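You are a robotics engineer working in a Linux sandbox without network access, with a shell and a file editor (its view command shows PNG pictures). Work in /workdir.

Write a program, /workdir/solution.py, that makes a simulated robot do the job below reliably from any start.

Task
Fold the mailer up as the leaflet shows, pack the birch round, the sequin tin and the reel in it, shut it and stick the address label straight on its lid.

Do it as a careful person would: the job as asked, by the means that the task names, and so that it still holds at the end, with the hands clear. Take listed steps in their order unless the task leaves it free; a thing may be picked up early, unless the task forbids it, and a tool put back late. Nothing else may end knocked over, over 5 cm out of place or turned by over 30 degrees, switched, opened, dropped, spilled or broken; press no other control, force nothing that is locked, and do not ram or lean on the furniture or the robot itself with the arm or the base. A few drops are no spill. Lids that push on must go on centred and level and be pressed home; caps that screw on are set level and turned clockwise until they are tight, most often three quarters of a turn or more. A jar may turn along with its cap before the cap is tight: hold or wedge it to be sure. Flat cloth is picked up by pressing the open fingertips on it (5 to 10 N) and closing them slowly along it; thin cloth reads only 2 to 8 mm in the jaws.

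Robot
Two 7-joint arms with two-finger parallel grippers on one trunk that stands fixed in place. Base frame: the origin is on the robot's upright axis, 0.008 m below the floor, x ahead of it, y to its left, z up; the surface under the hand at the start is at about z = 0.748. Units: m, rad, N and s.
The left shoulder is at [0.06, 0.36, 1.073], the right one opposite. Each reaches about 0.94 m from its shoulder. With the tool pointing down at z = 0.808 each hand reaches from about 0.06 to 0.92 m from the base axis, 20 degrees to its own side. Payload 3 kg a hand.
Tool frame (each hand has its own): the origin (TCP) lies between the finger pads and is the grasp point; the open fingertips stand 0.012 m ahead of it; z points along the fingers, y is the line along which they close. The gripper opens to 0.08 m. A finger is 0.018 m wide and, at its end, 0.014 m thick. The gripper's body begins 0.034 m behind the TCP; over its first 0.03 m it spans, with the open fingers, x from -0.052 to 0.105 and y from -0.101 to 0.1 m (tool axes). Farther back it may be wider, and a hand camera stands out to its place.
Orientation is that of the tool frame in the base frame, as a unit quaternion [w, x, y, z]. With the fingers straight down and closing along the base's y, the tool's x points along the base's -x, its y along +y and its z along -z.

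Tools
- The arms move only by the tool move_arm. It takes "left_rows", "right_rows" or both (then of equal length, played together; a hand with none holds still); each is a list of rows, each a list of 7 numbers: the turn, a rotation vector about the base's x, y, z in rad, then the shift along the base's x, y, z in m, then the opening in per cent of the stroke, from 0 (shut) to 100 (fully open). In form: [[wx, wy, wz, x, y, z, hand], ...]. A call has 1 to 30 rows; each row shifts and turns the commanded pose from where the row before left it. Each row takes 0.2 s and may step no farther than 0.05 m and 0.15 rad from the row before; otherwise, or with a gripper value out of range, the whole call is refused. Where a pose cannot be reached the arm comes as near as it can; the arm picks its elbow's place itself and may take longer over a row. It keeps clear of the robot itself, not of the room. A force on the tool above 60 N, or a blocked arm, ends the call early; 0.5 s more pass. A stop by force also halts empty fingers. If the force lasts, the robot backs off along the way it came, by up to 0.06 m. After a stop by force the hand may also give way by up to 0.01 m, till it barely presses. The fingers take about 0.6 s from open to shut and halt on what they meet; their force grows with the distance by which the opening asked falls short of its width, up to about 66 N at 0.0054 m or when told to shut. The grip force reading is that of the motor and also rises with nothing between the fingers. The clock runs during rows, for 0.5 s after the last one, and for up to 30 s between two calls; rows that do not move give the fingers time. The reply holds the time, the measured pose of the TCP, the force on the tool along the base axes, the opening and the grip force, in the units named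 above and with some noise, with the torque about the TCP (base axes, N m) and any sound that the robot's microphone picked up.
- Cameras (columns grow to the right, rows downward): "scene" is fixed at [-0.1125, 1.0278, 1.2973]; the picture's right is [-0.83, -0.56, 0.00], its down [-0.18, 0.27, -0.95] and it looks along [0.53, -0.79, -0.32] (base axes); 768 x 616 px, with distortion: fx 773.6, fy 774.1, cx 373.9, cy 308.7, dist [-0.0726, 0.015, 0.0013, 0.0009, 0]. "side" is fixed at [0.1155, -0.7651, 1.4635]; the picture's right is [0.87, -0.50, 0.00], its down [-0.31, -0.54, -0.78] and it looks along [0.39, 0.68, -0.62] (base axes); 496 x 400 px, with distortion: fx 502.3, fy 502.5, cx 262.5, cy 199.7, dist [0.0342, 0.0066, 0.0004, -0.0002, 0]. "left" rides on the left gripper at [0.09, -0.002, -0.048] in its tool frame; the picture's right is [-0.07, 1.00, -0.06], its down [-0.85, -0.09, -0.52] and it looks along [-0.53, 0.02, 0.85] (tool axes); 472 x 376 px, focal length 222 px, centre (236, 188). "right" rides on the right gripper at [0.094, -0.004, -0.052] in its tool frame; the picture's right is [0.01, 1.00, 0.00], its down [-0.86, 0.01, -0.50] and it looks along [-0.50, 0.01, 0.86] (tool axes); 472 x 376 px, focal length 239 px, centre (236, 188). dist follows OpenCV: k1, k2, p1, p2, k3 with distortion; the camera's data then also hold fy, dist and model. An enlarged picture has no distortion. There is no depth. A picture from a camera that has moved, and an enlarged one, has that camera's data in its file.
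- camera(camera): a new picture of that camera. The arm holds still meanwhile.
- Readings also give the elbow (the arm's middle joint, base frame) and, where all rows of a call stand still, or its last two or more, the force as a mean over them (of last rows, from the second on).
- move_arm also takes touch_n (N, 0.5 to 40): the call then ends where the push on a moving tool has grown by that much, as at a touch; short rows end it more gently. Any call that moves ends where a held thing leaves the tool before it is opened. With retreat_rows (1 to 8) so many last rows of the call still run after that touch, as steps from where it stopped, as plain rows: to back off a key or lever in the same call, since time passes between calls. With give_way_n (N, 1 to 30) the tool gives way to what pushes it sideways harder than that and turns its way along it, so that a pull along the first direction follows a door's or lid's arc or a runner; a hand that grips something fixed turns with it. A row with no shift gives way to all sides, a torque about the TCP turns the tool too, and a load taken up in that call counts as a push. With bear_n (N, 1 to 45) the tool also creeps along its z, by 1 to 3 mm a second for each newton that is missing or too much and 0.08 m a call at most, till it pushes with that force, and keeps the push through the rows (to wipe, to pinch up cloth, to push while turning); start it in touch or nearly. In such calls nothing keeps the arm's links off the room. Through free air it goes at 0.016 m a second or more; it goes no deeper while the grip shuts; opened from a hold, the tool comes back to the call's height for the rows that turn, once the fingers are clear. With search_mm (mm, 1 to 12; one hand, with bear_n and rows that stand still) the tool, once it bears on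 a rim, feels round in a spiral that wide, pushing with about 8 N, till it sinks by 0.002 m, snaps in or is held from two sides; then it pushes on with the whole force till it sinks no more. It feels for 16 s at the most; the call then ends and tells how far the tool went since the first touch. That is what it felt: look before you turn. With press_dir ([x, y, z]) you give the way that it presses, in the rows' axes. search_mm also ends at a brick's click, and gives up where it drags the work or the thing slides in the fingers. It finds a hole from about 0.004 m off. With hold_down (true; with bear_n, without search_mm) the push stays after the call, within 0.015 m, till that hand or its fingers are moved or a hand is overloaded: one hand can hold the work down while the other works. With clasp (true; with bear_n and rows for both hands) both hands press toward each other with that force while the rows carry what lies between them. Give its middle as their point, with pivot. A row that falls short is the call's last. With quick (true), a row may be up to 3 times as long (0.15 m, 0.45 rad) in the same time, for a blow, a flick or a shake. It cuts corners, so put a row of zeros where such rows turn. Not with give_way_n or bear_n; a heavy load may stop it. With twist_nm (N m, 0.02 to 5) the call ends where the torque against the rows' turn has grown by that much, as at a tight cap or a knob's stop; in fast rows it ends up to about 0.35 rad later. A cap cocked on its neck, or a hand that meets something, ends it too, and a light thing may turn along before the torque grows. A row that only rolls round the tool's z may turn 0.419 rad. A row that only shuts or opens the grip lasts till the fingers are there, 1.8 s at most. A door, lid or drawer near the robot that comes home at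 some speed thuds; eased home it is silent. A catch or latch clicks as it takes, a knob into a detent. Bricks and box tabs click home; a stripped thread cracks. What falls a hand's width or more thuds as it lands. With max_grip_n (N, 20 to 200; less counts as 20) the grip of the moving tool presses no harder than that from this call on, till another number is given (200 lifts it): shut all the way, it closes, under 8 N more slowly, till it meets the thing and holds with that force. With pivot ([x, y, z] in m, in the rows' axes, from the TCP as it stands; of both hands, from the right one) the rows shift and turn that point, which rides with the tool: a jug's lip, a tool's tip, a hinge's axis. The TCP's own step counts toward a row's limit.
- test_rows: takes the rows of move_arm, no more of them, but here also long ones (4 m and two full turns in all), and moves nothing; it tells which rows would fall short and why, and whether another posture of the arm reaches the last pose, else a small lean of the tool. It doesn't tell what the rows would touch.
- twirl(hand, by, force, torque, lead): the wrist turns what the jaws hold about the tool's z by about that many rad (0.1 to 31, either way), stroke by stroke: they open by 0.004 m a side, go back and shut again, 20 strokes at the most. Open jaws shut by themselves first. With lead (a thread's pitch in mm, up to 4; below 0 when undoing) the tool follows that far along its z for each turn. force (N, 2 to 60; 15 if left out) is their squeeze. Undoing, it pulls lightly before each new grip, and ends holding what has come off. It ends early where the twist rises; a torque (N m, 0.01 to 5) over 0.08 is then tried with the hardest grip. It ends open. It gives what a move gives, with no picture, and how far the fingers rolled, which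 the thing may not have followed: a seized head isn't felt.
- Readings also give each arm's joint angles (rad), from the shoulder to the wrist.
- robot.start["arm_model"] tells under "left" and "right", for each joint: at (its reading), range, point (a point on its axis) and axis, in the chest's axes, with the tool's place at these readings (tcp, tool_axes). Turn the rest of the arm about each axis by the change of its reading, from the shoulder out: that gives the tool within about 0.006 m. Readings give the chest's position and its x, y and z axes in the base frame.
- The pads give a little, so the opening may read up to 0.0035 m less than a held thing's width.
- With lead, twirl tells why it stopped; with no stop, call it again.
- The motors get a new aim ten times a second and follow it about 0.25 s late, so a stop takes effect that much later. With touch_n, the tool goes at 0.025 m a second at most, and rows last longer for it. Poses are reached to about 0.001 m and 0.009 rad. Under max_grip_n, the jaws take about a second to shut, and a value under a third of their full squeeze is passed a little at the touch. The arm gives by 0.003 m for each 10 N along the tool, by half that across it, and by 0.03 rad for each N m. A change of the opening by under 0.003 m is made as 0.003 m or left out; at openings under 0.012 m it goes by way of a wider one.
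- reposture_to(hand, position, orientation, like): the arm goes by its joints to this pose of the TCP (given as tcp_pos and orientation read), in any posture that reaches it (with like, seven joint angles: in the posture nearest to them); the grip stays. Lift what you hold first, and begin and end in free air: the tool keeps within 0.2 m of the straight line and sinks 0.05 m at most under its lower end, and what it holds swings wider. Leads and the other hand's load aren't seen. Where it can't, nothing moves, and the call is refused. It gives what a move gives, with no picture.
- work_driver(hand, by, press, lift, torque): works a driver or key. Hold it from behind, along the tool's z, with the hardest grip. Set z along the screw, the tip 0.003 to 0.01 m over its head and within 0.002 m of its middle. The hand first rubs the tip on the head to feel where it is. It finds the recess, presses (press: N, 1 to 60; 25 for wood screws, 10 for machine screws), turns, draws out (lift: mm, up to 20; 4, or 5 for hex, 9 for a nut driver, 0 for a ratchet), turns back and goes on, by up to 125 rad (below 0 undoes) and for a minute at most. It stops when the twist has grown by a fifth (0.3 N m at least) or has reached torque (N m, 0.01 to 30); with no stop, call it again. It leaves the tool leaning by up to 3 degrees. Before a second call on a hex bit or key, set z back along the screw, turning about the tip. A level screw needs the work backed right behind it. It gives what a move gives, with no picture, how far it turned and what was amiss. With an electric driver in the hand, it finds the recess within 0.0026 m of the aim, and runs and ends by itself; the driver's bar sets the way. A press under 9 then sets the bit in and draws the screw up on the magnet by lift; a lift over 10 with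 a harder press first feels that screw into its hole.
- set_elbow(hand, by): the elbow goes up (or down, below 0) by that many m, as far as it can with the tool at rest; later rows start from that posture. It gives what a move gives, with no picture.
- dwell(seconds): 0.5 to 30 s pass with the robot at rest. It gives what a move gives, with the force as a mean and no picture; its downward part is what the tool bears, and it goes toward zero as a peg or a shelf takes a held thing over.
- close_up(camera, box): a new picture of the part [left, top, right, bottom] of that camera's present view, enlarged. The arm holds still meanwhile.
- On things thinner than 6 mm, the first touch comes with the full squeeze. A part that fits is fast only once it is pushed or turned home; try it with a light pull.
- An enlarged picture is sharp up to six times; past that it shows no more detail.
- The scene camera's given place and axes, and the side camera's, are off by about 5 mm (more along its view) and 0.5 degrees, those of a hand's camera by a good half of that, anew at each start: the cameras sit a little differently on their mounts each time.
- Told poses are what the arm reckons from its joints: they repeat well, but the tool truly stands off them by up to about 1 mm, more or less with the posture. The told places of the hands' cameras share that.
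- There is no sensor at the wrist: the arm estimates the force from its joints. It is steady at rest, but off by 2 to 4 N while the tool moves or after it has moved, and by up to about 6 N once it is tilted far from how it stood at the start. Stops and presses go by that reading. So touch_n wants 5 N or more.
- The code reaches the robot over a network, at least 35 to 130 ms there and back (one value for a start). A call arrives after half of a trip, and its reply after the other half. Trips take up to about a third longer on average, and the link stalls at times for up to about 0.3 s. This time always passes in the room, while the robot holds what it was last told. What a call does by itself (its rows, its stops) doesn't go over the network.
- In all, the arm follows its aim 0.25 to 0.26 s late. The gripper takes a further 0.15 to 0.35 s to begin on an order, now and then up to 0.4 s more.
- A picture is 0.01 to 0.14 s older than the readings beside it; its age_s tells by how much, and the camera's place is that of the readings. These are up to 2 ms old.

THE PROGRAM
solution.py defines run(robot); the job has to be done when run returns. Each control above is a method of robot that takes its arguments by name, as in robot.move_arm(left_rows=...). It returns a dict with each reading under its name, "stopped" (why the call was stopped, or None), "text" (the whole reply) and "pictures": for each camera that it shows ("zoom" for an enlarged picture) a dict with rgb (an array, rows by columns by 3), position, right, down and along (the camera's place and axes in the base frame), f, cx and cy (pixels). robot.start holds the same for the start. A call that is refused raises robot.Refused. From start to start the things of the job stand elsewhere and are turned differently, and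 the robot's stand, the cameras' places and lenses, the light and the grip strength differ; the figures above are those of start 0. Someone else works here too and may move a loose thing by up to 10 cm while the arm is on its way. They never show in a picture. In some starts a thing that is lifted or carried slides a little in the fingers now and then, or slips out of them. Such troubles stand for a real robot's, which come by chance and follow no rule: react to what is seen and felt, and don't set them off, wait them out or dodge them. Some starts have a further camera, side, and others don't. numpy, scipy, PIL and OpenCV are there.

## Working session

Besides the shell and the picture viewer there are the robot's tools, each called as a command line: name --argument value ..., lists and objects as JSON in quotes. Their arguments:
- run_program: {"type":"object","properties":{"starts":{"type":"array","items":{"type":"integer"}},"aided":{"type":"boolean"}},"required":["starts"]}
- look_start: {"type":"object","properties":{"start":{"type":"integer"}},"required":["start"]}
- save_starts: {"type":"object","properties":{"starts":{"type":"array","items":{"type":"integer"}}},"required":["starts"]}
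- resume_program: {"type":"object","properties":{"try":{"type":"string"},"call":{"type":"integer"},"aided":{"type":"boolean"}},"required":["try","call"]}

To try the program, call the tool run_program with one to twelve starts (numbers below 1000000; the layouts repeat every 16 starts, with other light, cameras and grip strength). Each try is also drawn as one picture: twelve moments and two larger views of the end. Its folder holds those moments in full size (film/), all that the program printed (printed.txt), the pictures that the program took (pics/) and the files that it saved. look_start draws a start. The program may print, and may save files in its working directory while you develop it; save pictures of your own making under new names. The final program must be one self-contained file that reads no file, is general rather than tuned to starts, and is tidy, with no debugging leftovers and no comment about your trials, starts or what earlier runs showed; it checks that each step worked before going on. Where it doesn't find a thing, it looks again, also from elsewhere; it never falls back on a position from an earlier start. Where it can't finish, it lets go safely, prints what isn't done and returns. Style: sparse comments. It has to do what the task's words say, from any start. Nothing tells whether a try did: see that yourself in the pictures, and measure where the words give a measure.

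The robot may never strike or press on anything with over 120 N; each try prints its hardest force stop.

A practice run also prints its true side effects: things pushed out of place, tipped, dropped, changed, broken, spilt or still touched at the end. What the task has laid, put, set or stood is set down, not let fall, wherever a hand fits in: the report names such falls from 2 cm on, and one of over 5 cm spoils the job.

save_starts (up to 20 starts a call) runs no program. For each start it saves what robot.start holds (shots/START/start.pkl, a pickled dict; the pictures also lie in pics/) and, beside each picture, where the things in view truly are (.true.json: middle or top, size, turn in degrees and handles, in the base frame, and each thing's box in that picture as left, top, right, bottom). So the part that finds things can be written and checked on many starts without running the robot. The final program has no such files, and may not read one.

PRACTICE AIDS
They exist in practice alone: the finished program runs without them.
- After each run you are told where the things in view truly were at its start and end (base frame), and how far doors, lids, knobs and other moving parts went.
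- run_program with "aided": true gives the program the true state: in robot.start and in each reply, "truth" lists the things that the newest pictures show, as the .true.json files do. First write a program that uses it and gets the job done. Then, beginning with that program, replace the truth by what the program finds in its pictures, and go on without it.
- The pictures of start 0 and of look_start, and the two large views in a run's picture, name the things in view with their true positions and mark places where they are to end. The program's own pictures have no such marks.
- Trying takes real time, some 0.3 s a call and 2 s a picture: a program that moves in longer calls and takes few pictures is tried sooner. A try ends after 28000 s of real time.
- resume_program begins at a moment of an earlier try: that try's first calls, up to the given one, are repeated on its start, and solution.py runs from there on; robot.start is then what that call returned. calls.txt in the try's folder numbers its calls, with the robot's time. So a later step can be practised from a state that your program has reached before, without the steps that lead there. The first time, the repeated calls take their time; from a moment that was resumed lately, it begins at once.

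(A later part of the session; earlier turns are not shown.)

```bash
cd /workdir && cat src/40_see.py src/45_things.py
```

```text
def hand_spheres(pose, with_camera):
    spheres = [(0, k * (pose.gap / 2 + y), z, r) for k in SIDES
               for y, z, r in ((6, 6, 16), (8, -5, 16), (12, -17, 17), (16, -29, 20))]
    spheres += [(0, y, -66, 42) for y in range(-75, 76, 30)]
    if with_camera:
        spheres += [(60, 0, -80, 30), (102, 0, -62, 38)] + [(0, 0, z, 62) for z in (-120, -180, -240)]
    return [(pose.p + pose.R @ sphere[:3], sphere[3]) for sphere in spheres]


class View:
    """A picture from a hand's camera; what the hands hide reads as NaN."""

    def __init__(self, picture, hand, own, other):
        self.hand, self.tool = hand, own.R
        self.told = 1000 * np.array(picture["position"])
        self.axes = np.array([picture[name] for name in ("right", "down", "along")])
        self.f, self.centre = picture["f"], np.array([picture["cx"], picture["cy"]]) - 0.5
        self.rgb = cv2.GaussianBlur(np.asarray(picture["rgb"], np.float32), (0, 0), 0.7)
        rays = self.rays(np.indices(self.rgb.shape[1::-1]).T)
        for centre, radius in hand_spheres(own, False) + hand_spheres(other, True):
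            to = centre - self.told
            self.rgb[rays @ to > np.sqrt(max(to @ to - radius ** 2, 0))] = np.nan
        self.tone = np.log(self.rgb + 10)
        r, g, b = self.tone.transpose(2, 0, 1)
        self.red = np.tanh((r - g) / 2)
        self.white = self.tone.min(2)
        self.wood = 2.5 * np.minimum(r, g) - 1.5 * b
        rough = np.sqrt(abs(cv2.cornerMinEigenVal(np.nan_to_num(g), 3)))
        line = cv2.morphologyEx(np.nan_to_num(self.red), cv2.MORPH_BLACKHAT, np.ones((7, 7)))
        self.cuts = cv2.GaussianBlur(3 * rough + 2 * line + 0 * g, (0, 0), 1.0)
        self.cuts -= 1.5 * np.nanmedian(self.cuts)

    @property
    def eye(self):
        return self.told + self.tool @ self.hand.mount[:3]

    @property
    def basis(self):
        return turn(self.tool @ self.hand.mount[3:]) @ self.axes.T

    def rays(self, pixels):
        flat = (pixels - self.centre) / self.f
        return unit(np.concatenate([flat, np.ones_like(flat[..., :1])], -1) @ self.basis.T)

    def project(self, points):
        d = (points - self.eye) @ self.basis
        return self.centre + self.f * d[..., :2] / np.maximum(d[..., 2:], 1)

    @staticmethod
    def sample(field, pixels):
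        if field.ndim == 3:
            return np.stack([View.sample(field[..., i], pixels) for i in range(field.shape[2])], -1)
        return ndimage.map_coordinates(field, np.moveaxis(pixels, -1, 0)[::-1], order=1, cval=np.nan)

    def across(self, points, tangents, outward):
        """Pixels of edge points, and the unit steps in the picture that cross the edges outward."""
        at = self.project(points)
        step = unit(self.project(points + tangents) - at)[..., ::-1] * [1, -1]
        return at, step * np.sign(((self.project(points + outward) - at) * step).sum(-1, keepdims=True))

    def edges(self, field, at, step, reach):
        """Where a field falls most steeply near each pixel, and by how much."""
        s = np.arange(-reach - 2, reach + 2.1, 0.5)
        profile = self.sample(field, at[:, None] + s[:, None] * step[:, None])
        fall, s = profile[:, :-6] - profile[:, 6:], s[3:-3]
        fall = norm(fall, axis=2) if fall.ndim == 3 else fall
        seen = ~np.isnan(fall).any(1)
        fall, rows = np.nan_to_num(fall), np.arange(len(at))
        i = (fall * (1 - 0.3 * (s / reach) ** 2))[:, 1:-1].argmax(1) + 1
        a, b, c = (fall[rows, i + j] for j in (-1, 0, 1))
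        found = self.sharpen(self.sharpen(at + s[i, None] * step, step), step)
        return found, np.where(seen, b * (b >= np.maximum(a, c)), np.nan)

    def ridges(self, at, step, reach):
        """Where a cut edge of the card shows most near each pixel, and how strongly."""
        s = np.arange(-reach, reach + 0.1, 0.5)
        profile = self.sample(self.cuts, at[:, None] + s[:, None] * step[:, None])
        i = (profile * (1 - 0.3 * (s / reach) ** 2)).argmax(1)
        return at + s[i, None] * step, profile[np.arange(len(at)), i] * (abs(s[i]) < reach)

    def sharpen(self, at, step):
        """Moves edge pixels to where the colour is half way between those on either side."""
        colours = self.sample(self.rgb, at[:, None] + np.linspace(-2.5, 2.5, 11)[:, None] * step[:, None])
        colours = colours - colours[:, -1:]
        inside = (colours * colours[:, :1]).sum(2) / ((colours[:, :1] ** 2).sum(2) + 1)
        return at + np.nan_to_num(0.5 * (np.clip(inside, 0, 1) - 0.5).sum(1, keepdims=True)) * step


class Chart:
    """A level grid of points, for pictures as from straight above."""

    def __init__(self, middle, half, cell):
        self.cell, self.corner = cell, np.array(middle, float) - [half, half, 0]
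        steps = np.arange(0, 2 * half + 1e-6, cell)
        self.points = self.corner + grid(steps, steps, [0]).reshape(len(steps), len(steps), 3).swapaxes(0, 1)

    def draw(self, view, field):
        return view.sample(field, view.project(self.points))

    def cells(self, points, eye):
        ray = points - eye
        level = eye + ray * (self.corner[2] - eye[2]) / np.minimum(ray[:, 2:], -20)
        return (level - self.corner)[:, :2] / self.cell

    def place(self, cells):
        return self.corner[:2] + self.cell * np.asarray(cells)


def two_levels(values):
    values = values[~np.isnan(values)]
    low, high = np.percentile(values, [10, 99])
    for _ in range(6):
        split = values >= (low + high) / 2
        low, high = np.median(values[~split]), np.median(values[split])
    return low, high


def search_mailer(mailer, views, reach, swing):
    """Moves the model to where its outline best covers the red in the views."""
    chart = Chart(mailer.o + CARD * Z, 340 + reach, 5)
    signs = []
    for view in views:
        low, high = two_levels(view.red)
        sign = np.clip(4 * (chart.draw(view, view.red) - low) / (high - low) - 2, -1, 1)
        signs.append(np.nan_to_num(sign).astype(np.float32))
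    outlines = [PANELS[key].outline @ R.T + t for key, (R, t) in folded(mailer.angles).items()]
    found = []
    for yaw in mailer.spot[2] + np.arange(-swing, swing + 1, 2.5):
        frame, score = Frame(*mailer.spot[:2], yaw, mailer.z), 0
        for view, sign in zip(views, signs):
            shape = np.zeros((137, 137), np.float32)
            for outline in outlines:
                cells = chart.cells(frame.out(outline), view.eye) - reach / 5
                cv2.fillPoly(shape, [np.round(cells).astype(np.int32)], 1.0)
            score = score + cv2.matchTemplate(sign, shape, cv2.TM_CCORR)
        _, best, _, cell = cv2.minMaxLoc(score)
        found.append((best, *(mailer.spot[:2] + 5 * np.array(cell) - reach), wrap(yaw + 90) - 90))
    mailer.spot = np.array(max(found)[1:])


class Outline:
    """The points on the panels' edges that a view should show, as borders of red or as brown lines."""

    rims = {key: rim(panel.outline, 6, 4) for key, panel in PANELS.items()}
    owner = np.concatenate([[i] * len(points) for i, (points, _) in enumerate(rims.values())])
    flat, outward = map(np.vstack, zip(*rims.values()))

    def __init__(self, mailer, view):
        self.mailer, self.view = mailer, view
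        eye = mailer.into(view.eye)
        R, t = (np.array(part)[self.owner] for part in zip(*folded(mailer.angles).values()))
        points, outward = np.einsum("nij,nj->ni", R, self.flat) + t, np.einsum("nij,nj->ni", R, self.outward)
        face, sight, scale = R[:, :, 2], unit(eye - points), view.f / norm(eye - points, axis=1)
        slant = (sight * face).sum(1)
        cut = ~self.covered(self.flat + 0.7 * self.outward)
        facing = cut * (sight * outward).sum(1)
        lift = np.sign(slant)[:, None] * CARD / 2
        alone = np.all([np.isinf(self.depth(eye, points + lift * face + d * outward)) for d in (2, 7)], 0)
        corrugated = abs(self.outward[:, 1]) > 0.5
        brown = (facing > 0.6) & (points[:, 2] > 10) & (corrugated | ~alone)
        lift[brown] = 0
        points = points + lift * face
        keep = brown | (alone | (CARD * facing * scale > 1.8)) & (abs(slant) > 0.15)
        keep &= self.depth(eye, points + np.where(brown, 1, -4)[:, None] * outward) > 0.995
        pixels, lines = view.project(mailer.out(points)), keep & brown
        keep &= brown | (cdist(pixels, pixels[lines]) > 6 * scale[lines]).all(1)
        self.owner, self.flat, self.brown = self.owner[keep], (self.flat + lift * Z)[keep], brown[keep]
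        self.cut, self.slack = cut[keep], np.maximum(1, scale[keep])
        self.at, self.step = view.across(mailer.out(points[keep]), np.cross(face, outward)[keep] @ mailer.R.T,
                                         outward[keep] @ mailer.R.T)

    @staticmethod
    def within(points, outline):
        normals = np.cross(np.roll(outline, -1, 0) - outline, Z)
        return (points @ normals.T <= (outline * normals).sum(1)).all(1)

    def covered(self, points):
        return np.any([self.within(points, panel.outline) for panel in PANELS.values()], 0)

    def depth(self, eye, points):
        """At what share of the way to each point its ray first meets the card."""
        first = np.full(len(points), np.inf)
        for key, (R, t) in folded(self.mailer.angles).items():
            start, ray = (eye - t) @ R, (points - eye) @ R
            share = (CARD / 2 - start[2]) / (ray[:, 2] + 1e-9)
            hit = (share > 0) & self.within(start + share[:, None] * ray, PANELS[key].outline)
            first[hit] = np.minimum(first, share)[hit]
        return first

    def evidence(self):
        inside, outside = (self.view.sample(self.view.red, self.at + s * self.step) for s in (-2.5, 1.5))
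        strength = np.where(self.brown, self.view.sample(self.view.cuts, self.at), inside - outside)
        return np.nansum(np.tanh(np.maximum(strength[self.cut], 0) / 0.12) - 0.3)

    def match(self, reach):
        self.found, self.fall = self.view.edges(self.view.red, self.at, self.step, max(reach, 5))
        some, step = self.brown, self.step * self.slack[:, None]
        self.found[some], self.fall[some] = self.view.ridges(self.at[some], step[some], reach)
        self.good = self.fall > 0.06
        return self

    def errors(self, R, t):
        points = np.einsum("nij,nj->ni", R[self.owner], self.flat) + t[self.owner]
        return (((self.view.project(self.mailer.out(points)) - self.found) * self.step).sum(1) / self.slack)[self.good]


def scan_angle(mailer, views, key):
    """Sets a panel to the angle at which the model's edges show best."""
    def score(angle):
        mailer.angles[key] = angle
        return sum(Outline(mailer, view).evidence() for view in views) - abs(angle - expected) / 40

    expected = mailer.angles[key]
    mailer.angles[key] = max(np.arange(-70 if key[0] in ("lid", "front ear") else 0, 121, 2.0), key=score)


def lid_angle(mailer, view):
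    """Seen from behind, the front edge of a nearly shut lid is where the red ends."""
    angles = np.arange(35.0, 100)
    edges = [[(x, 61.5 - 122 * sin(a), 72 + 122 * cos(a)) for x in range(-80, 81, 8)] for a in angles]
    red = view.sample(view.red, view.project(mailer.out(edges)))
    return angles[1 + np.nansum(red[2:] - red[:-2], 1).argmax()]


def fit_mailer(mailer, views, hands=()):
    """Fits the model's edges to the views, and the given hands' cameras to the model.

    Returns the share of the edges that were found where the model has them.
    """
    give = [3.0 if abs(a) > 8 and key not in mailer.locked else 0.4 for key, a in mailer.angles.items()]
    scale = np.r_[8, 8, 3, 10 if hands else 0, give, np.tile([3, 3, 3, 0.4, 0.4, 0.4], len(hands))]
    start = np.concatenate([mailer.spot, [mailer.z], list(mailer.angles.values())] + [hand.mount for hand in hands])

    def errors(change):
        spot, z, angles, *mounts = np.split(start + change * scale, np.cumsum([3, 1, len(PANELS), 6]))
        mailer.spot, mailer.z = spot, z[0]
        mailer.angles.update(zip(PANELS, angles))
        for hand, mount in zip(hands, mounts):
            hand.mount = mount
        R, t = map(np.array, zip(*folded(mailer.angles).values()))
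        return np.concatenate([outline.errors(R, t) for outline in outlines])

    def cost(change):
        e = errors(change)
        return np.r_[0.6 * np.sign(e) * np.sqrt(np.log1p((e / soft) ** 2)) * soft, change]

    change = np.zeros(len(start))
    for reach, soft in ((10, 4), (6, 2), (3, 0.8), (3, 0.6)):
        outlines = [Outline(mailer, view).match(reach) for view in views]
        change = least_squares(cost, change, method="lm", xtol=1e-3, ftol=1e-3).x
        near = abs(errors(change)) < 1.5
    mailer.angles.update({key: 0 for key, a in mailer.angles.items() if abs(a) < 4})
    mailer.angles.update(dict.fromkeys(mailer.locked, 90))
    return near.sum() / max(40, sum(np.isfinite(outline.fall).sum() for outline in outlines))


class Block(Frame):
    """Something that stands on the table, as an upright box."""

    def __init__(self, spot, size):
        super().__init__(*spot)
        self.size = np.array(size, float)

    def corners(self):
        return self.out(np.array([(-1, -1, 0), (1, -1, 0), (1, 1, 0), (-1, 1, 0)]) * self.size / 2)

    def distance(self, points):
        local = self.into(points)
        d = np.abs(local[..., :2]) - self.size[:2] / 2
        beside = np.hypot(*np.maximum(d, 0).T).T + np.minimum(d.max(-1), 0)
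        return np.maximum(beside, 2 * (local[..., 2] - self.size[2]))


Plate = namedtuple("Plate", "field size slack sides")
BOARD = Plate("wood", (110, 252, 9), (12, 26, 0.5), (X, -X, Y, -Y))
LABEL = Plate("white", (76, 114, 75), (4, 4, 4), (X, -X, Y, -Y))
LEAFLET_FOOT = Plate("white", (420, 50, 5), (30, 6, 1), (X, -X, -Y))


def fit_shape(views, field, shape, start, give, reach, normal=Z):
    """Fits a flat outline to the views; returns its parameters and the share of it that was found."""
    def errors(change):
        points = shape(start + change * give)[0]
        return np.concatenate([((view.project(points) - found) * step).sum(1)[fall > 0.08]
                               for view, step, found, fall in matches])

    def cost(change):
        e = errors(change)
        return np.r_[0.6 * np.sign(e) * np.sqrt(np.log1p((e / soft) ** 2)) * soft, change]

    change = np.zeros(len(start))
    for reach, soft in ((reach, reach / 3), (4, 1.2), (3, 0.6)):
        points, outward = shape(start + change * give)
        matches = []
        for view in views:
            at, step = view.across(points, np.cross(normal, outward), outward)
            matches.append((view, step, *view.edges(getattr(view, field), at, step, reach)))
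        change = least_squares(cost, change, method="lm").x
    seen = sum(np.isfinite(match[3]).sum() for match in matches)
    return start + change * give, (abs(errors(change)) < 1.5).sum() / max(seen, 0.8 * len(points))


def find_plate(views, plate, middle, half):
    """The rectangle that stands out most on all its sides, or None. `middle` is on the table."""
    chart = Chart(middle + plate.size[2] * Z, half, 4)
    layers = np.ma.masked_invalid([chart.draw(view, getattr(view, plate.field)) for view in views])
    picture = np.ma.median(layers, 0).filled(np.nan).astype(np.float32)
    size, slack, centre = np.array(plate.size), np.array(plate.slack), (len(picture) - 1) / 2
    found = []
    for yaw in range(-180, 0, 3):
        warp = cv2.getRotationMatrix2D((centre, centre), yaw, 1)
        turned = cv2.warpAffine(picture, warp, picture.shape, borderValue=np.nan)
        contrasts = []
        for side in plate.sides:
            strip = tuple(np.where(side, 2, size / 5).astype(int)[:2])
            seen = cv2.blur(np.isfinite(turned).astype(np.float32), strip)
            mean = cv2.blur(np.nan_to_num(turned), strip) / np.where(seen > 0.6, seen, np.nan)
            inner, outer = (np.roll(mean, np.round(-side * (size + k * (slack + 10)) / 8).astype(int)[:2], (1, 0))
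                            for k in SIDES)
            contrasts.append(np.nan_to_num(inner - outer))
        _, best, _, cell = cv2.minMaxLoc(np.min(contrasts, 0) + 0.3 * np.mean(contrasts, 0))
        found.append((best, *chart.place(cv2.invertAffineTransform(warp) @ [*cell, 1]), yaw))

    def shape(v):
        frame, along = Frame(*v[:3], middle[2] + v[5]), np.linspace(-0.85, 0.85, 16)[:, None]
        points = np.vstack([(side + along * np.cross(Z, side)) * v[3:] / 2 for side in plate.sides])
        return frame.out(points), np.repeat(plate.sides, len(along), 0) @ frame.R.T

    contrast, *spot = max(found)
    fitted, share = fit_shape(views, plate.field, shape, np.r_[spot, size], np.r_[10, 10, 5, slack], 8)
    return Block(fitted[:3], fitted[3:]) if contrast > 0.15 and share > 0.4 else None


Disc = namedtuple("Disc", "top radius tone score")


def find_discs(views, middle, half):
    """Round tops at about the height of `middle`, the clearest first."""
    chart, radii, angles = Chart(middle, half, 1.5), np.arange(19.5, 31, 1.5), np.arange(0, 360, 10)
    ring = np.c_[cos(angles), sin(angles), 0 * angles]
    votes, voters = np.zeros((2, len(radii), *chart.points.shape[:2]))
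    for view in views:
        gy, gx = np.gradient(cv2.GaussianBlur(chart.draw(view, view.tone), (0, 0), 0.7), axis=(0, 1))
        for c, s, _ in ring:
            edge = np.clip((norm(c * gx + s * gy, axis=2) - 1.5 * norm(c * gy - s * gx, axis=2)) / 0.08, -0.5, 1)
            for i, radius in enumerate(radii):
                moved = np.roll(edge, (-round(radius * s / 1.5), -round(radius * c / 1.5)), (0, 1))
                votes[i] += np.nan_to_num(moved)
                voters[i] += np.isfinite(moved)
    votes /= np.maximum(voters, len(ring))
    score, discs = votes.max(0), []
    while score.max() > 0.7 and len(discs) < 6:
        cell = np.unravel_index(score.argmax(), score.shape)
        start = np.r_[chart.points[cell], radii[votes[:, cell[0], cell[1]].argmax()]]
        fitted, _ = fit_shape(views, "tone", lambda v: (v[:3] + v[3] * ring, ring), start, np.array([5, 5, 5, 2]), 4)
        face = np.vstack([fitted[:3] + share * fitted[3] * ring for share in (0.2, 0.4, 0.55)])
        tones = np.ma.masked_invalid(np.vstack([view.sample(view.tone, view.project(face)) for view in views]))
        discs.append(Disc(fitted[:3], fitted[3], np.ma.median(tones, 0).filled(0), score[cell]))
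        score[norm(chart.points - start[:3], axis=2) < 36] = 0
    return discs
```

```bash
cd /workdir && cat src/50_plan.py src/60_folds.py src/65_label.py src/90_run.py
```

```text
def hand_shape(pose):
    jaw = 13 + pose.gap / 2
    fingers = [(x, k * (jaw + flare), TIP - z) for x in (-9, 9) for k in SIDES for flare, z in ((0, 0), (8, 25))]
    body = [(x, y, -34) for x in (-26, 26) for y in np.linspace(-101, 101, 5)]
    camera = [(x, y, -28) for x in (80, 118) for y in (-25, 25)]
    return np.array(fingers + body + camera) @ pose.R.T + pose.p


def excess(value, easy, limit):
    """0 while a value is on the easy side, 1 at its limit, and rising fast past it."""
    return np.maximum((value - easy) / (limit - easy), 0) ** 2


def crowding(spots, points, blocks):
    placed = spread(spots, points)
    return sum(excess(block.distance(placed).min(1), 25, 10) for block in blocks)


Needs = namedtuple("Needs", "poses rests room also", defaults=((), (), None))


class Room:
    """Finds places for the mailer where the hands have room and reach, and ways to slide it there."""

    def __init__(self, mailer, hands, blocks):
        self.mailer, self.hands, self.blocks = mailer, hands, blocks
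        standing = [mailer.out(0.9 * PANELS["floor", 0].outline)] + [b.corners() for b in blocks.values()]
        self.table = ConvexHull(np.vstack(standing)[:, :2]).equations

    def arm_strain(self, spots, poses):
        reach, roll, near = np.zeros((3, len(spots)))
        wrists = {k: [] for k in SIDES}
        for k, pose in poses:
            hand = self.hands[k]
            tcp, wrist = (spread(spots, [pose.p, pose.p - 207 * pose.R[:, 2]]) + Z * self.mailer.z).swapaxes(0, 1)
            arm, axis = wrist - hand.shoulder, unit(tcp - wrist)
            cramped = (400, 330) if pose.R[2, 2] > -cos(30) else (375, 320)
            reach = np.maximum(reach, excess(norm(arm, axis=1), *cramped))
            arm -= 88 * unit(arm - axis * (arm * axis).sum(1, keepdims=True))
            reach = np.maximum(reach, excess(norm(arm, axis=1), 660, 695))
            roll = np.maximum(roll, excess(abs(hand.roll(tcp, attitude(pose.R)[1] + spots[:, 2])), 134, 154))
            wrists[k].append(wrist[:, :2])
        for k in SIDES:
            shoulder = self.hands[k].shoulder[:2]
            for own, other in product(wrists[k], wrists[-k]):
                arm, to = own - shoulder, other - shoulder
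                along = np.clip((arm * to).sum(1) / (arm * arm).sum(1), 0, 1)
                near = np.maximum(near, excess(norm(to - along[:, None] * arm, axis=1), 135, 115))
        return reach + roll + near

    def strain(self, spots, needs):
        """How badly each spot suits a step: 0 is easy, about 1 is at some limit."""
        spots = np.atleast_2d(spots)
        rests = spread(spots, [(x, y, 0) for x, y in ((-50, 15), (50, 15), (0, 110), *needs.rests)])
        outside = (rests[..., :2] @ self.table[:, :2].T + self.table[:, 2]).max((1, 2))
        total = excess(outside, -10, 10) + self.arm_strain(spots, needs.poses)
        points = np.vstack([self.mailer.shape(), *needs.room] + [hand_shape(pose) for _, pose in needs.poses])
        worth = np.flatnonzero(total < total.min() + 20)
        for some in np.array_split(worth, len(worth) // 1000 + 1):
            total[some] += crowding(spots[some], points, self.blocks.values())
        return total + self.strain(spots, needs.also) if needs.also else total

    def best_spot(self, needs, following=()):
        """A spot for a step, if possible one that also serves the following steps, and its strain."""
        now = self.mailer.spot
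        spots = np.vstack([now, grid(np.arange(300, 700, 10), np.arange(-400, 401, 10), np.arange(-130, -49, 5))])
        own = self.strain(spots, needs) + (wrap(spots[:, 2] + 90) / 60) ** 2
        if own[0] < max(0.5, own.min() + 0.2):
            return now, own[0]
        good = own < own.min() + 0.25
        spots, own = spots[good], own[good]
        cost = own + norm(spots[:, :2] - now[:2], axis=1) / 1500 + norm(spots[:, :2] - [470, 0], axis=1) / 1500
        later = np.zeros(len(spots))
        for step in following:
            later = np.maximum(later, self.strain(spots, step))
            cost += 0.5 * np.minimum(later, 0.5)
        return spots[cost.argmin()], own[cost.argmin()]

    def way(self, goal, needs):
        """Spots that lead the mailer to the goal, and the worst strain on the way."""
        start, cell = self.mailer.spot, np.array([10, 10, 3])
        change = np.r_[goal[:2] - start[:2], wrap(goal[2] - start[2])]
        end = np.round(change / cell).astype(int)
        low, high = np.minimum(end, 0) - [9, 9, 4], np.maximum(end, 0) + [9, 9, 4]
        cells = grid(*map(np.arange, low, high + 1))
        strain = self.strain(start + cells * cell, needs).reshape(high - low + 1)
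        steps = grid(*[(-1, 0, 1)] * 3)
        length = 0.05 * norm(steps, axis=1)
        togo = np.full(strain.shape, 1e9)
        togo[tuple(end - low)] = 0
        for _ in range(sum(strain.shape)):
            togo = np.minimum(togo, ndimage.grey_erosion(togo, structure=-length.reshape(3, 3, 3)) + strain)
        path = [-low]
        while togo[tuple(path[-1])] > 0:
            around = np.clip(path[-1] + steps, 0, high - low)
            left = togo[tuple(around.T)]
            path.append(around[np.where(left < togo[tuple(path[-1])], left + length, np.inf).argmin()])
        spots = np.vstack([start + (np.array(path) + low) * cell, start + change, start + change])
        return ndimage.uniform_filter1d(spots, 3, axis=0, mode="nearest"), strain[tuple(np.array(path).T)].max()


Hold = namedtuple("Hold", "side kind place")


def pinch(k, lean=0):
    """Holding the mailer by its standing front wall."""
    return Hold(k, "pinch", (k * 61, -61.5, 38, k * 90, 0, k * lean, 50))


def press(k, x, y, yaw, lean=0):
    """Holding the blank down with the open fingertips."""
    return Hold(k, "press", (x, y, 9, yaw, 0, lean, 80))


def needs_of(hold, poses, rests=(), room=()):
    held = tool(*hold.place)
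    if hold.kind == "press":
        rests = [*rests] + [(held.p + k * 47 * held.R[:, 1])[:2] for k in SIDES]
    return Needs([(hold.side, held)] + [(-hold.side, pose) for pose in poses], rests, room)


def overbend(hand, behind, start, top):
    """Pushes a panel as far toward `top` as the arm can, lets the crease set and follows the panel back.

    Returns the angle that it reached, and that at which the finger is clear of the panel again.
    """
    angles = np.linspace(start, top, int((top - start) / 11) + 2)
    with suppress(FellShort):
        hand.go(*map(behind, angles), step=12)
    top = min(angles, key=lambda a: norm(behind(a).p - hand.here().p))
    clear = 0.62 * top - 24
    hand.robot.dwell(seconds=8)
    hand.go(*map(behind, np.linspace(top, clear, 11)[1:]), step=15)
    return top, clear


class Crease:
    """Lifts a flat panel by its edge and bends it so far over that it springs back to `rest`."""

    def __init__(self, key, hold, hinge, width, yaws, top, rest, lean=0):
        self.key, self.hold, self.hinge, self.width = key, hold, np.array([*hinge, 0.0]), width
        self.yaws, self.top, self.rest, self.lean = yaws, top, rest, lean
        self.outward = PANELS[key].outward
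        self.start = self.edge(width + 6, 0)
        self.needs = needs_of(hold, [self.start, self.behind(90), self.behind(top)])

    def edge(self, out, z, yaw=None, lean=0):
        """The pose with the back edge of a fingertip so far out from the hinge and so high."""
        R = turn(Z, self.yaws[0] if yaw is None else yaw) @ DOWN
        corner = -13 * R.T @ self.outward + [0, 0, TIP]
        R = turn(np.cross(Z, self.outward), lean) @ R
        return Pose(self.hinge + self.felt + out * self.outward + z * Z - R @ corner, R, 0)

    def behind(self, a, yaw=None):
        r = self.width - 12
        return self.edge(r * cos(a) + 1.5 * sin(a), 1.5 + r * sin(a) - 1.5 * cos(a),
                         self.yaws[1] if yaw is None else yaw, self.lean * np.clip((a - 90) / 40, 0, 1))

    def lift(self, hand):
        """Presses on the cut edge and takes it up by friction, so that a finger fits under it."""
        w, self.felt = self.width, np.zeros(3)
        hand.go(self.edge(w + 6, 30), self.edge(w + 6, 7))
        touched = hand.go(self.edge(w + 6, -7), step=1.5, touch_n=8)
        if touched and hand.tip[2] > 2.2:
            raise Trouble("the finger came down on the card")
        self.felt = Z * (max(hand.tip[2], -1.5) if touched else 0.3)
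        hand.go(self.edge(w + 6, 0.4), self.edge(w - 7, 0.4), step=3, wait=1)
        short = (hand.frame.into(hand.measured().p) - self.edge(w, 0).p) @ self.outward + 0.7
        if abs(short) > 5:
            raise Trouble("the card's edge was not felt where it was seen")
        self.felt = self.felt + short * self.outward
        angles = [a for a in (2, 4, 6, 9, 12, 16, 20, 25, 30, 36, 42, 48, 55) if a < 45 or self.key[0] == "inner"]
        arc = [self.edge((w - 7 + a / 25) * cos(a) + 1.2 * sin(a), 0.3 + (w - 7 + a / 15) * sin(a)) for a in angles]
        hand.go(*arc, step=12, wait=16)
        hand.go(*arc[-2:6:-1], self.edge(w + 5, w * sin(25)), step=12)

    def fold(self, hand, angle):
        if angle < 18:
            self.lift(hand)
        w = self.width
        under = [self.edge(w * cos(a) - 3 + a / 20, max(2, w * sin(a) - 12))
                 for a in (12, 16, 20, 25, 30, 37, 45, 55, 65, 75, 83)]
        hand.go(self.edge(w + 5, 3), *under, *[self.behind(90, yaw) for yaw in np.linspace(*self.yaws, 3)], step=12)
        top, clear = overbend(hand, self.behind, 90, self.top)
        hand.go(self.edge((w - 12) * cos(clear) + 8, 140, self.yaws[1]))
        return top


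class FrontEar:
    """Swings an ear of the standing front wall inward."""

    def __init__(self, k):
        self.k, self.key, self.hold, self.top, self.rest = k, ("front ear", k), pinch(-k), 147, 86
        self.start = self.behind(-55)
        self.needs = needs_of(self.hold, [self.start, self.behind(0), self.behind(self.top)])

    def behind(self, a, z=42):
        clear = 1.5 + 13 * abs(sin(a)) + 9 * abs(cos(a))
        return tool(self.k * (95 + 42 * cos(a) + clear * sin(a)), -61.5 + 42 * sin(a) - clear * cos(a), z)

    def fold(self, hand, angle):
        hand.go(self.start)
        top, clear = overbend(hand, self.behind, -45, self.top)
        hand.go(self.behind(clear, 140))
        return top


def front_creases():
    """The ways to make the first fold, which has to be done wherever the blank lies."""
    places = ((85, 33, 180), (120, 45, 162), (85, 100, 90), (60, 150, 90))
    return [Crease(("front", 0), press(-k, -k * u, v, -k * yaw), (k * x, -61.5), 69.5, (k * 90,) * 2, 160, 90)
            for (u, v, yaw), x, k in product(places, (70, 82), SIDES)]


def other_creases(first):
    """The remaining creases, beginning on side `first`."""
    holds = {first: press(-first, -first * 72, 105, -first * 90, -first * 12),
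             -first: press(first, first * 45, 135, first * 90)}
    steps = [Crease(("flap", 0), holds[first], (first * 50, 250.5), 62, (first * 90,) * 2, 146, 84)]
    for k, hold in holds.items():
        steps += [Crease(("wing", k), hold, (k * 87, 202), 60, (0, k * 90), 157, 93, 20),
                  Crease(("back ear", k), hold, (k * 95, 88), 57, (0, k * 90), 146, 86, 20),
                  Crease(("inner", k), pinch(-k), (k * 174, 0), 66, (0, 0), 92, 44),
                  FrontEar(k)]
    return steps


def wing_grip(k, wall, lid, gap=0):
    """The grip on a lid wing with the back wall and the lid at these angles to the table."""
    u, v = 39.5, 23.5
    return tool(k * 87, 61.5 + 69 * cos(wall) + u * cos(lid) - v * sin(lid),
                1.5 + 69 * sin(wall) + u * sin(lid) + v * cos(lid), rx=lid - 25 - min(4, wall / 10), gap=gap)


class SideWall:
    """Rolls a side wall over the two ears and presses its tabs into the floor."""

    def __init__(self, k):
        self.k = k
        self.start = self.finger(238, 24)
        self.poses = [self.start, self.finger(190, 72, lean=18), self.finger(70, 85)]
        self.rests = [(k * 95, -40), (k * 95, 40)]

    def finger(self, out, z, gap=0, back=13, lean=0):
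        """The pose with the back (or, with back=0, the pad) of the inner finger at this place."""
        return tool(self.k * out, -12, z, ry=self.k * lean, gap=gap, jaw=self.k * (gap / 2 + back))

    @staticmethod
    def face(outer, inner, along):
        """A point on the inner wall's outer face, with both walls at these angles to the table."""
        return np.array([98.5 + 69 * cos(outer) + 6.5 * cos(outer + 10) + along * cos(inner) + 1.5 * sin(inner),
                         1.5 + 69 * sin(outer) + 6.5 * sin(outer + 10) + along * sin(inner) - 1.5 * cos(inner)])

    def roll(self, hand):
        """Tells whether the wall went over without jamming."""
        sweep = [self.finger(*(self.face(a, b, 66) + [1, -16] if b <= 90 else self.face(a, b, 50)))
                 for a, b in ((0, 35), (0, 45), (5, 60), (12, 75), (22, 90), (35, 110), (45, 121), (55, 132),
                              (65, 145), (75, 160))]
        hand.go(self.start)
        hand.go(*sweep, step=10)
        hand.robot.dwell(seconds=3)
        hand.go(*sweep[:4:-1], self.finger(190, 95), self.finger(190, 72, lean=18), step=12)
        push = [self.face(a, b, 26) for a, b in ((32, 85), (42, 100), (55, 118), (68, 133), (80, 146), (91, 158))]
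        hand.go(*[self.finger(*p, lean=18) for p in push], step=8)
        # The jaws lag behind the arm, so they open in rows of their own.
        spreading = [self.finger(*push[-1] - [0, max(0, gap - 21) / 3], gap, lean=18) for gap in (0, 13, 21, 29, 36)]
        hand.go(*[pose for a, b in zip(spreading, spreading[1:]) for pose in (a._replace(gap=b.gap), b)])
        claw = ((81, 76, 34, 18), (78, 71, 26, 18), (75, 63, 26, 12), (74, 54, 27, 6), (74, 45, 27, 0),
                (75, 38, 27, 0), (80, 35, 22, 0), (85, 34, 16, 0))
        return not hand.go(*[self.finger(out, z, gap, 0, lean) for out, z, gap, lean in claw], step=4, touch_n=30)

    def lock(self, hand):
        """Squeezes the double wall and presses it down with the palm till its tabs click."""
        def astride(out, z, gap):
            return tool(self.k * out, -12, z, gap=gap)

        clicks = 0
        for _ in range(3):
            hand.go(astride(95, 34, 0), wait=6, max_grip_n=200)
            clicks += hand.reply["text"].count("click")
            if hand.width < 7:
                return False
            hand.go(astride(97, 33, 14), *[astride(out, 33, 18) for out in (100, 103, 105)], wait=3)
            hand.go(astride(108, 14, 18), step=1.5, wait=2)
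            clicks += hand.reply["text"].count("click")
            hand.go(astride(100, 34, 18), step=8)
            if clicks >= 2:
                break
        hand.go(astride(95, 32, 16), astride(95, 15, 16), step=2, wait=8)
        return True


class Lid:
    """Draws the lid down with one finger while the other tucks the flap in behind the front wall."""

    def __init__(self, k):
        self.k = k
        self.hold = Hold(-k, "rest", (-k * 101, 0, 76, -k * 90, 0, -k * 43, 60))
        self.start = self.finger((60, 250), 80, 0)
        self.needs = needs_of(self.hold, [self.finger((195, 135), 80, -20), self.claw(51, 113), self.claw(66, 108)],
                              [(x, y) for x in (-95, 95) for y in (-50, 50)])

    def finger(self, at, gap, lean):
        """The pose with the pad of the far finger at y, z."""
        return tool(self.k * 10, *at, self.k * 90, rx=lean, gap=gap, jaw=-self.k * gap / 2)

    @staticmethod
    def face(a, along, off=1.5):
        return np.array([61.5 - along * sin(a) + off * cos(a), 70.5 + along * cos(a) + off * sin(a)])

    def claw(self, a, flap):
        far, b = self.face(a, 78), a + flap
        near = self.face(a, 120, 0) + [-36 * sin(b) + 1.5 * cos(b), 36 * cos(b) + 1.5 * sin(b)]
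        return self.finger(far, norm(far - near), bearing(far - near))

    def shut(self, hand, angle):
        draw = {-60: self.finger((172, 135), 80, -20)}
        draw.update({a: self.finger(self.face(a, 120) - [5, 15], 80, -20) for a in (-45, -35, -25)})
        draw.update({a: self.finger(self.face(a, along), 80, lean)
                     for a, along, lean in ((-10, 100, -20), (5, 95, -15), (20, 88, -10), (35, 80, -4))})
        first, *rest = [pose for a, pose in draw.items() if a >= min(angle - 20, 35)]
        hand.go(first._replace(p=first.p + [0, 23, 90]), first)
        hand.go(first, *rest, step=10)
        for angles in (((42, 80), (45, 90), (47, 100), (49, 108), (51, 113)),
                       ((55, 113), (59, 112), (63, 110), (66, 108))):
            if norm(hand.force) > 15:
                raise Trouble("the lid jams")
            hand.go(*[self.claw(max(a, angle), flap) for a, flap in angles], step=4.5, wait=3)
        hand.go(*[self.finger(self.face(68, 78), gap, lean) for gap, lean in ((60, 20), (70, 12), (80, 5))],
                *[self.finger(self.face(a, 78), 80, 0) for a in (72, 78, 84)], step=4, wait=1)
        self.wedge(hand)

    @staticmethod
    def wedge(hand):
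        """Presses the lid home and draws it forward, so that the front wall grips its flap."""
        hand.go(hand.here(z=60 - hand.tip[2]), step=2, touch_n=10)
        hand.go(hand.here(y=-5, z=-3), step=1, wait=3)


class Sticker:
    """Peels the label off its feeder by the overhanging end and lays it on the lid, far end first."""

    place = np.array([20, 1.5, 72])
    tab, tail, depth = 38, 76, 11

    def __init__(self, k, lean=35):
        self.k, self.lean = k, lean
        self.slope = 90 - 0.72 * lean
        self.hang = 103 * np.array([0, cos(self.slope - 2), -sin(self.slope - 2)])
        self.end = self.place + (self.tab + self.tail) / 2 * Y
        self.hover = self.grip(*self.end - self.hang + 22 * Z)
        self.watch = [Frame(*self.end[:2], -k * yaw).place(tool(0, -170, 215, rx=15, gap=80)) for yaw in (95, 128)]
        self.pins = [Frame(self.place[0] - k * 10, y, -k * 150).place(tool(0, 0, 86, rx=30)) for y in (42, 10)]
        self.needs = Needs([(k, self.hover), (k, self.grip(20, -80, 95))] + [(-k, p) for p in self.watch + self.pins])
        self.reach = [self.grip(0, -65, 125, 30), self.under(0, 30, 12)]
        self.peel = [self.grip(0, y + 27 * (sin(35) - sin(lean)), z) for y, z in ((-29, 118), (-13, 147), (0, 195))]

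    def grip(self, x, y, z, gap=0):
        """The leaning pose with the tip of the lower pad at this place."""
        return tool(x, y, z, self.k * 90, rx=self.lean, gap=gap, jaw=self.k * gap / 2)

    def under(self, a, gap=0, back=0):
        """The pose in which the lower pad props up the label's end at this angle."""
        return self.grip(0, (self.tab - self.tail) / 2 - self.tab * cos(a) + self.depth * sin(self.lean) - back,
                         LABEL.size[2] + self.tab * sin(a) - self.depth * cos(self.lean), gap)

    def take(self, hand):
        top = 90 - self.lean
        hand.go(*self.reach, step=15, wait=1)
        hand.go(*[self.under(a, 30) for a in np.linspace(0, top, 6)], step=3, wait=1)
        for _ in range(2):
            # Closing on something this thin can end the call as if a load had been lost.
            with suppress(Trouble):
                hand.go(*[self.under(top, gap) for gap in np.linspace(hand.width, 0, 11)], wait=5, max_grip_n=25)
                break
        hand.go(*self.peel, step=5, wait=1)

    def measure(self, frame, views):
        """Where the hanging label's lower edge is, and by how much it is askew."""
        def shape(v):
            R, along = turn(X, -v[4]) @ turn(Z, v[3]), np.linspace(-0.9, 0.9, 14)
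            points = [(u * v[5], 0, 0) for u in along] + [(k * v[5], 32 * (u - 1), 0) for k in SIDES for u in along]
            return frame.out(v[:3] + points @ R.T), np.repeat([Y, -X, X], len(along), 0) @ (frame.R @ R).T

        start = np.r_[self.end + 22 * Z, 0, self.slope, LABEL.size[0] / 2]
        fitted, share = fit_shape(views, "white", shape, start, np.array([6, 8, 8, 6, 5, 1]), 12,
                                  frame.R @ turn(X, -self.slope) @ Z)
        if share < 0.4:
            raise Trouble("it is not seen in the fingers")
        return fitted[:3], fitted[3]

    def lay(self, hand, edge, skew):
        p, R, _ = self.hover
        straighten = turn(turn(X, -self.slope) @ Z, -skew)
        R, p = straighten @ R, straighten @ (p - edge)
        tip = p + TIP * R[:, 2]
        bend = tip + (norm(tip) - self.tail) * R[:, 2]
        steep = np.degrees(np.arctan2(bend[2], -bend[1]))
        arc = [(self.tail - 1 - sin(3 * a) / 2) * np.array([0, -cos(a), sin(a)]) - bend * [0, 1, 1]
               for a in np.linspace(steep, 2, 9)]
        hand.go(Pose(self.end + p + 10 * Z, R, 0), step=5, wait=4)
        hand.go(*[Pose(self.end + p + shift, R, 0) for shift in arc], step=3.5, wait=3)

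    def leave(self, hand, helper):
        """The glue holds on to the finger, so the helper pins the label down while it is drawn away."""
        helper.travel(hand.frame, raised(self.pins[0]._replace(p=self.pins[0].p + 70 * Y), 130), 130)
        for pin in self.pins:
            helper.rise(88)
            helper.go(raised(pin, 92), pin, step=12)
            helper.go(raised(pin, 66), step=1.5, touch_n=10)
        helper.bear(12)
        hand.open(28)
        hand.go(hand.here(y=-50), step=1.7)
        helper.go(helper.here(z=20), helper.here(y=60, z=80))



def run(robot):
    job = Job(robot)
    stages = [("find the things", job.survey), ("fold the mailer", job.fold), ("pack the goods", job.pack),
              ("shut the lid", job.shut), ("stick the label on", job.label)]
    try:
        while stages:
            stages[0][1]()
            del stages[0]
    except (GiveUp, Trouble, robot.Refused) as reason:
        print(f"Gave up at {reason}. Not done: {', '.join(name for name, _ in stages)}.")
    try:
        job.let_go()
    except (Trouble, robot.Refused) as reason:
        print(f"The hands could not be parked: {reason}")
```

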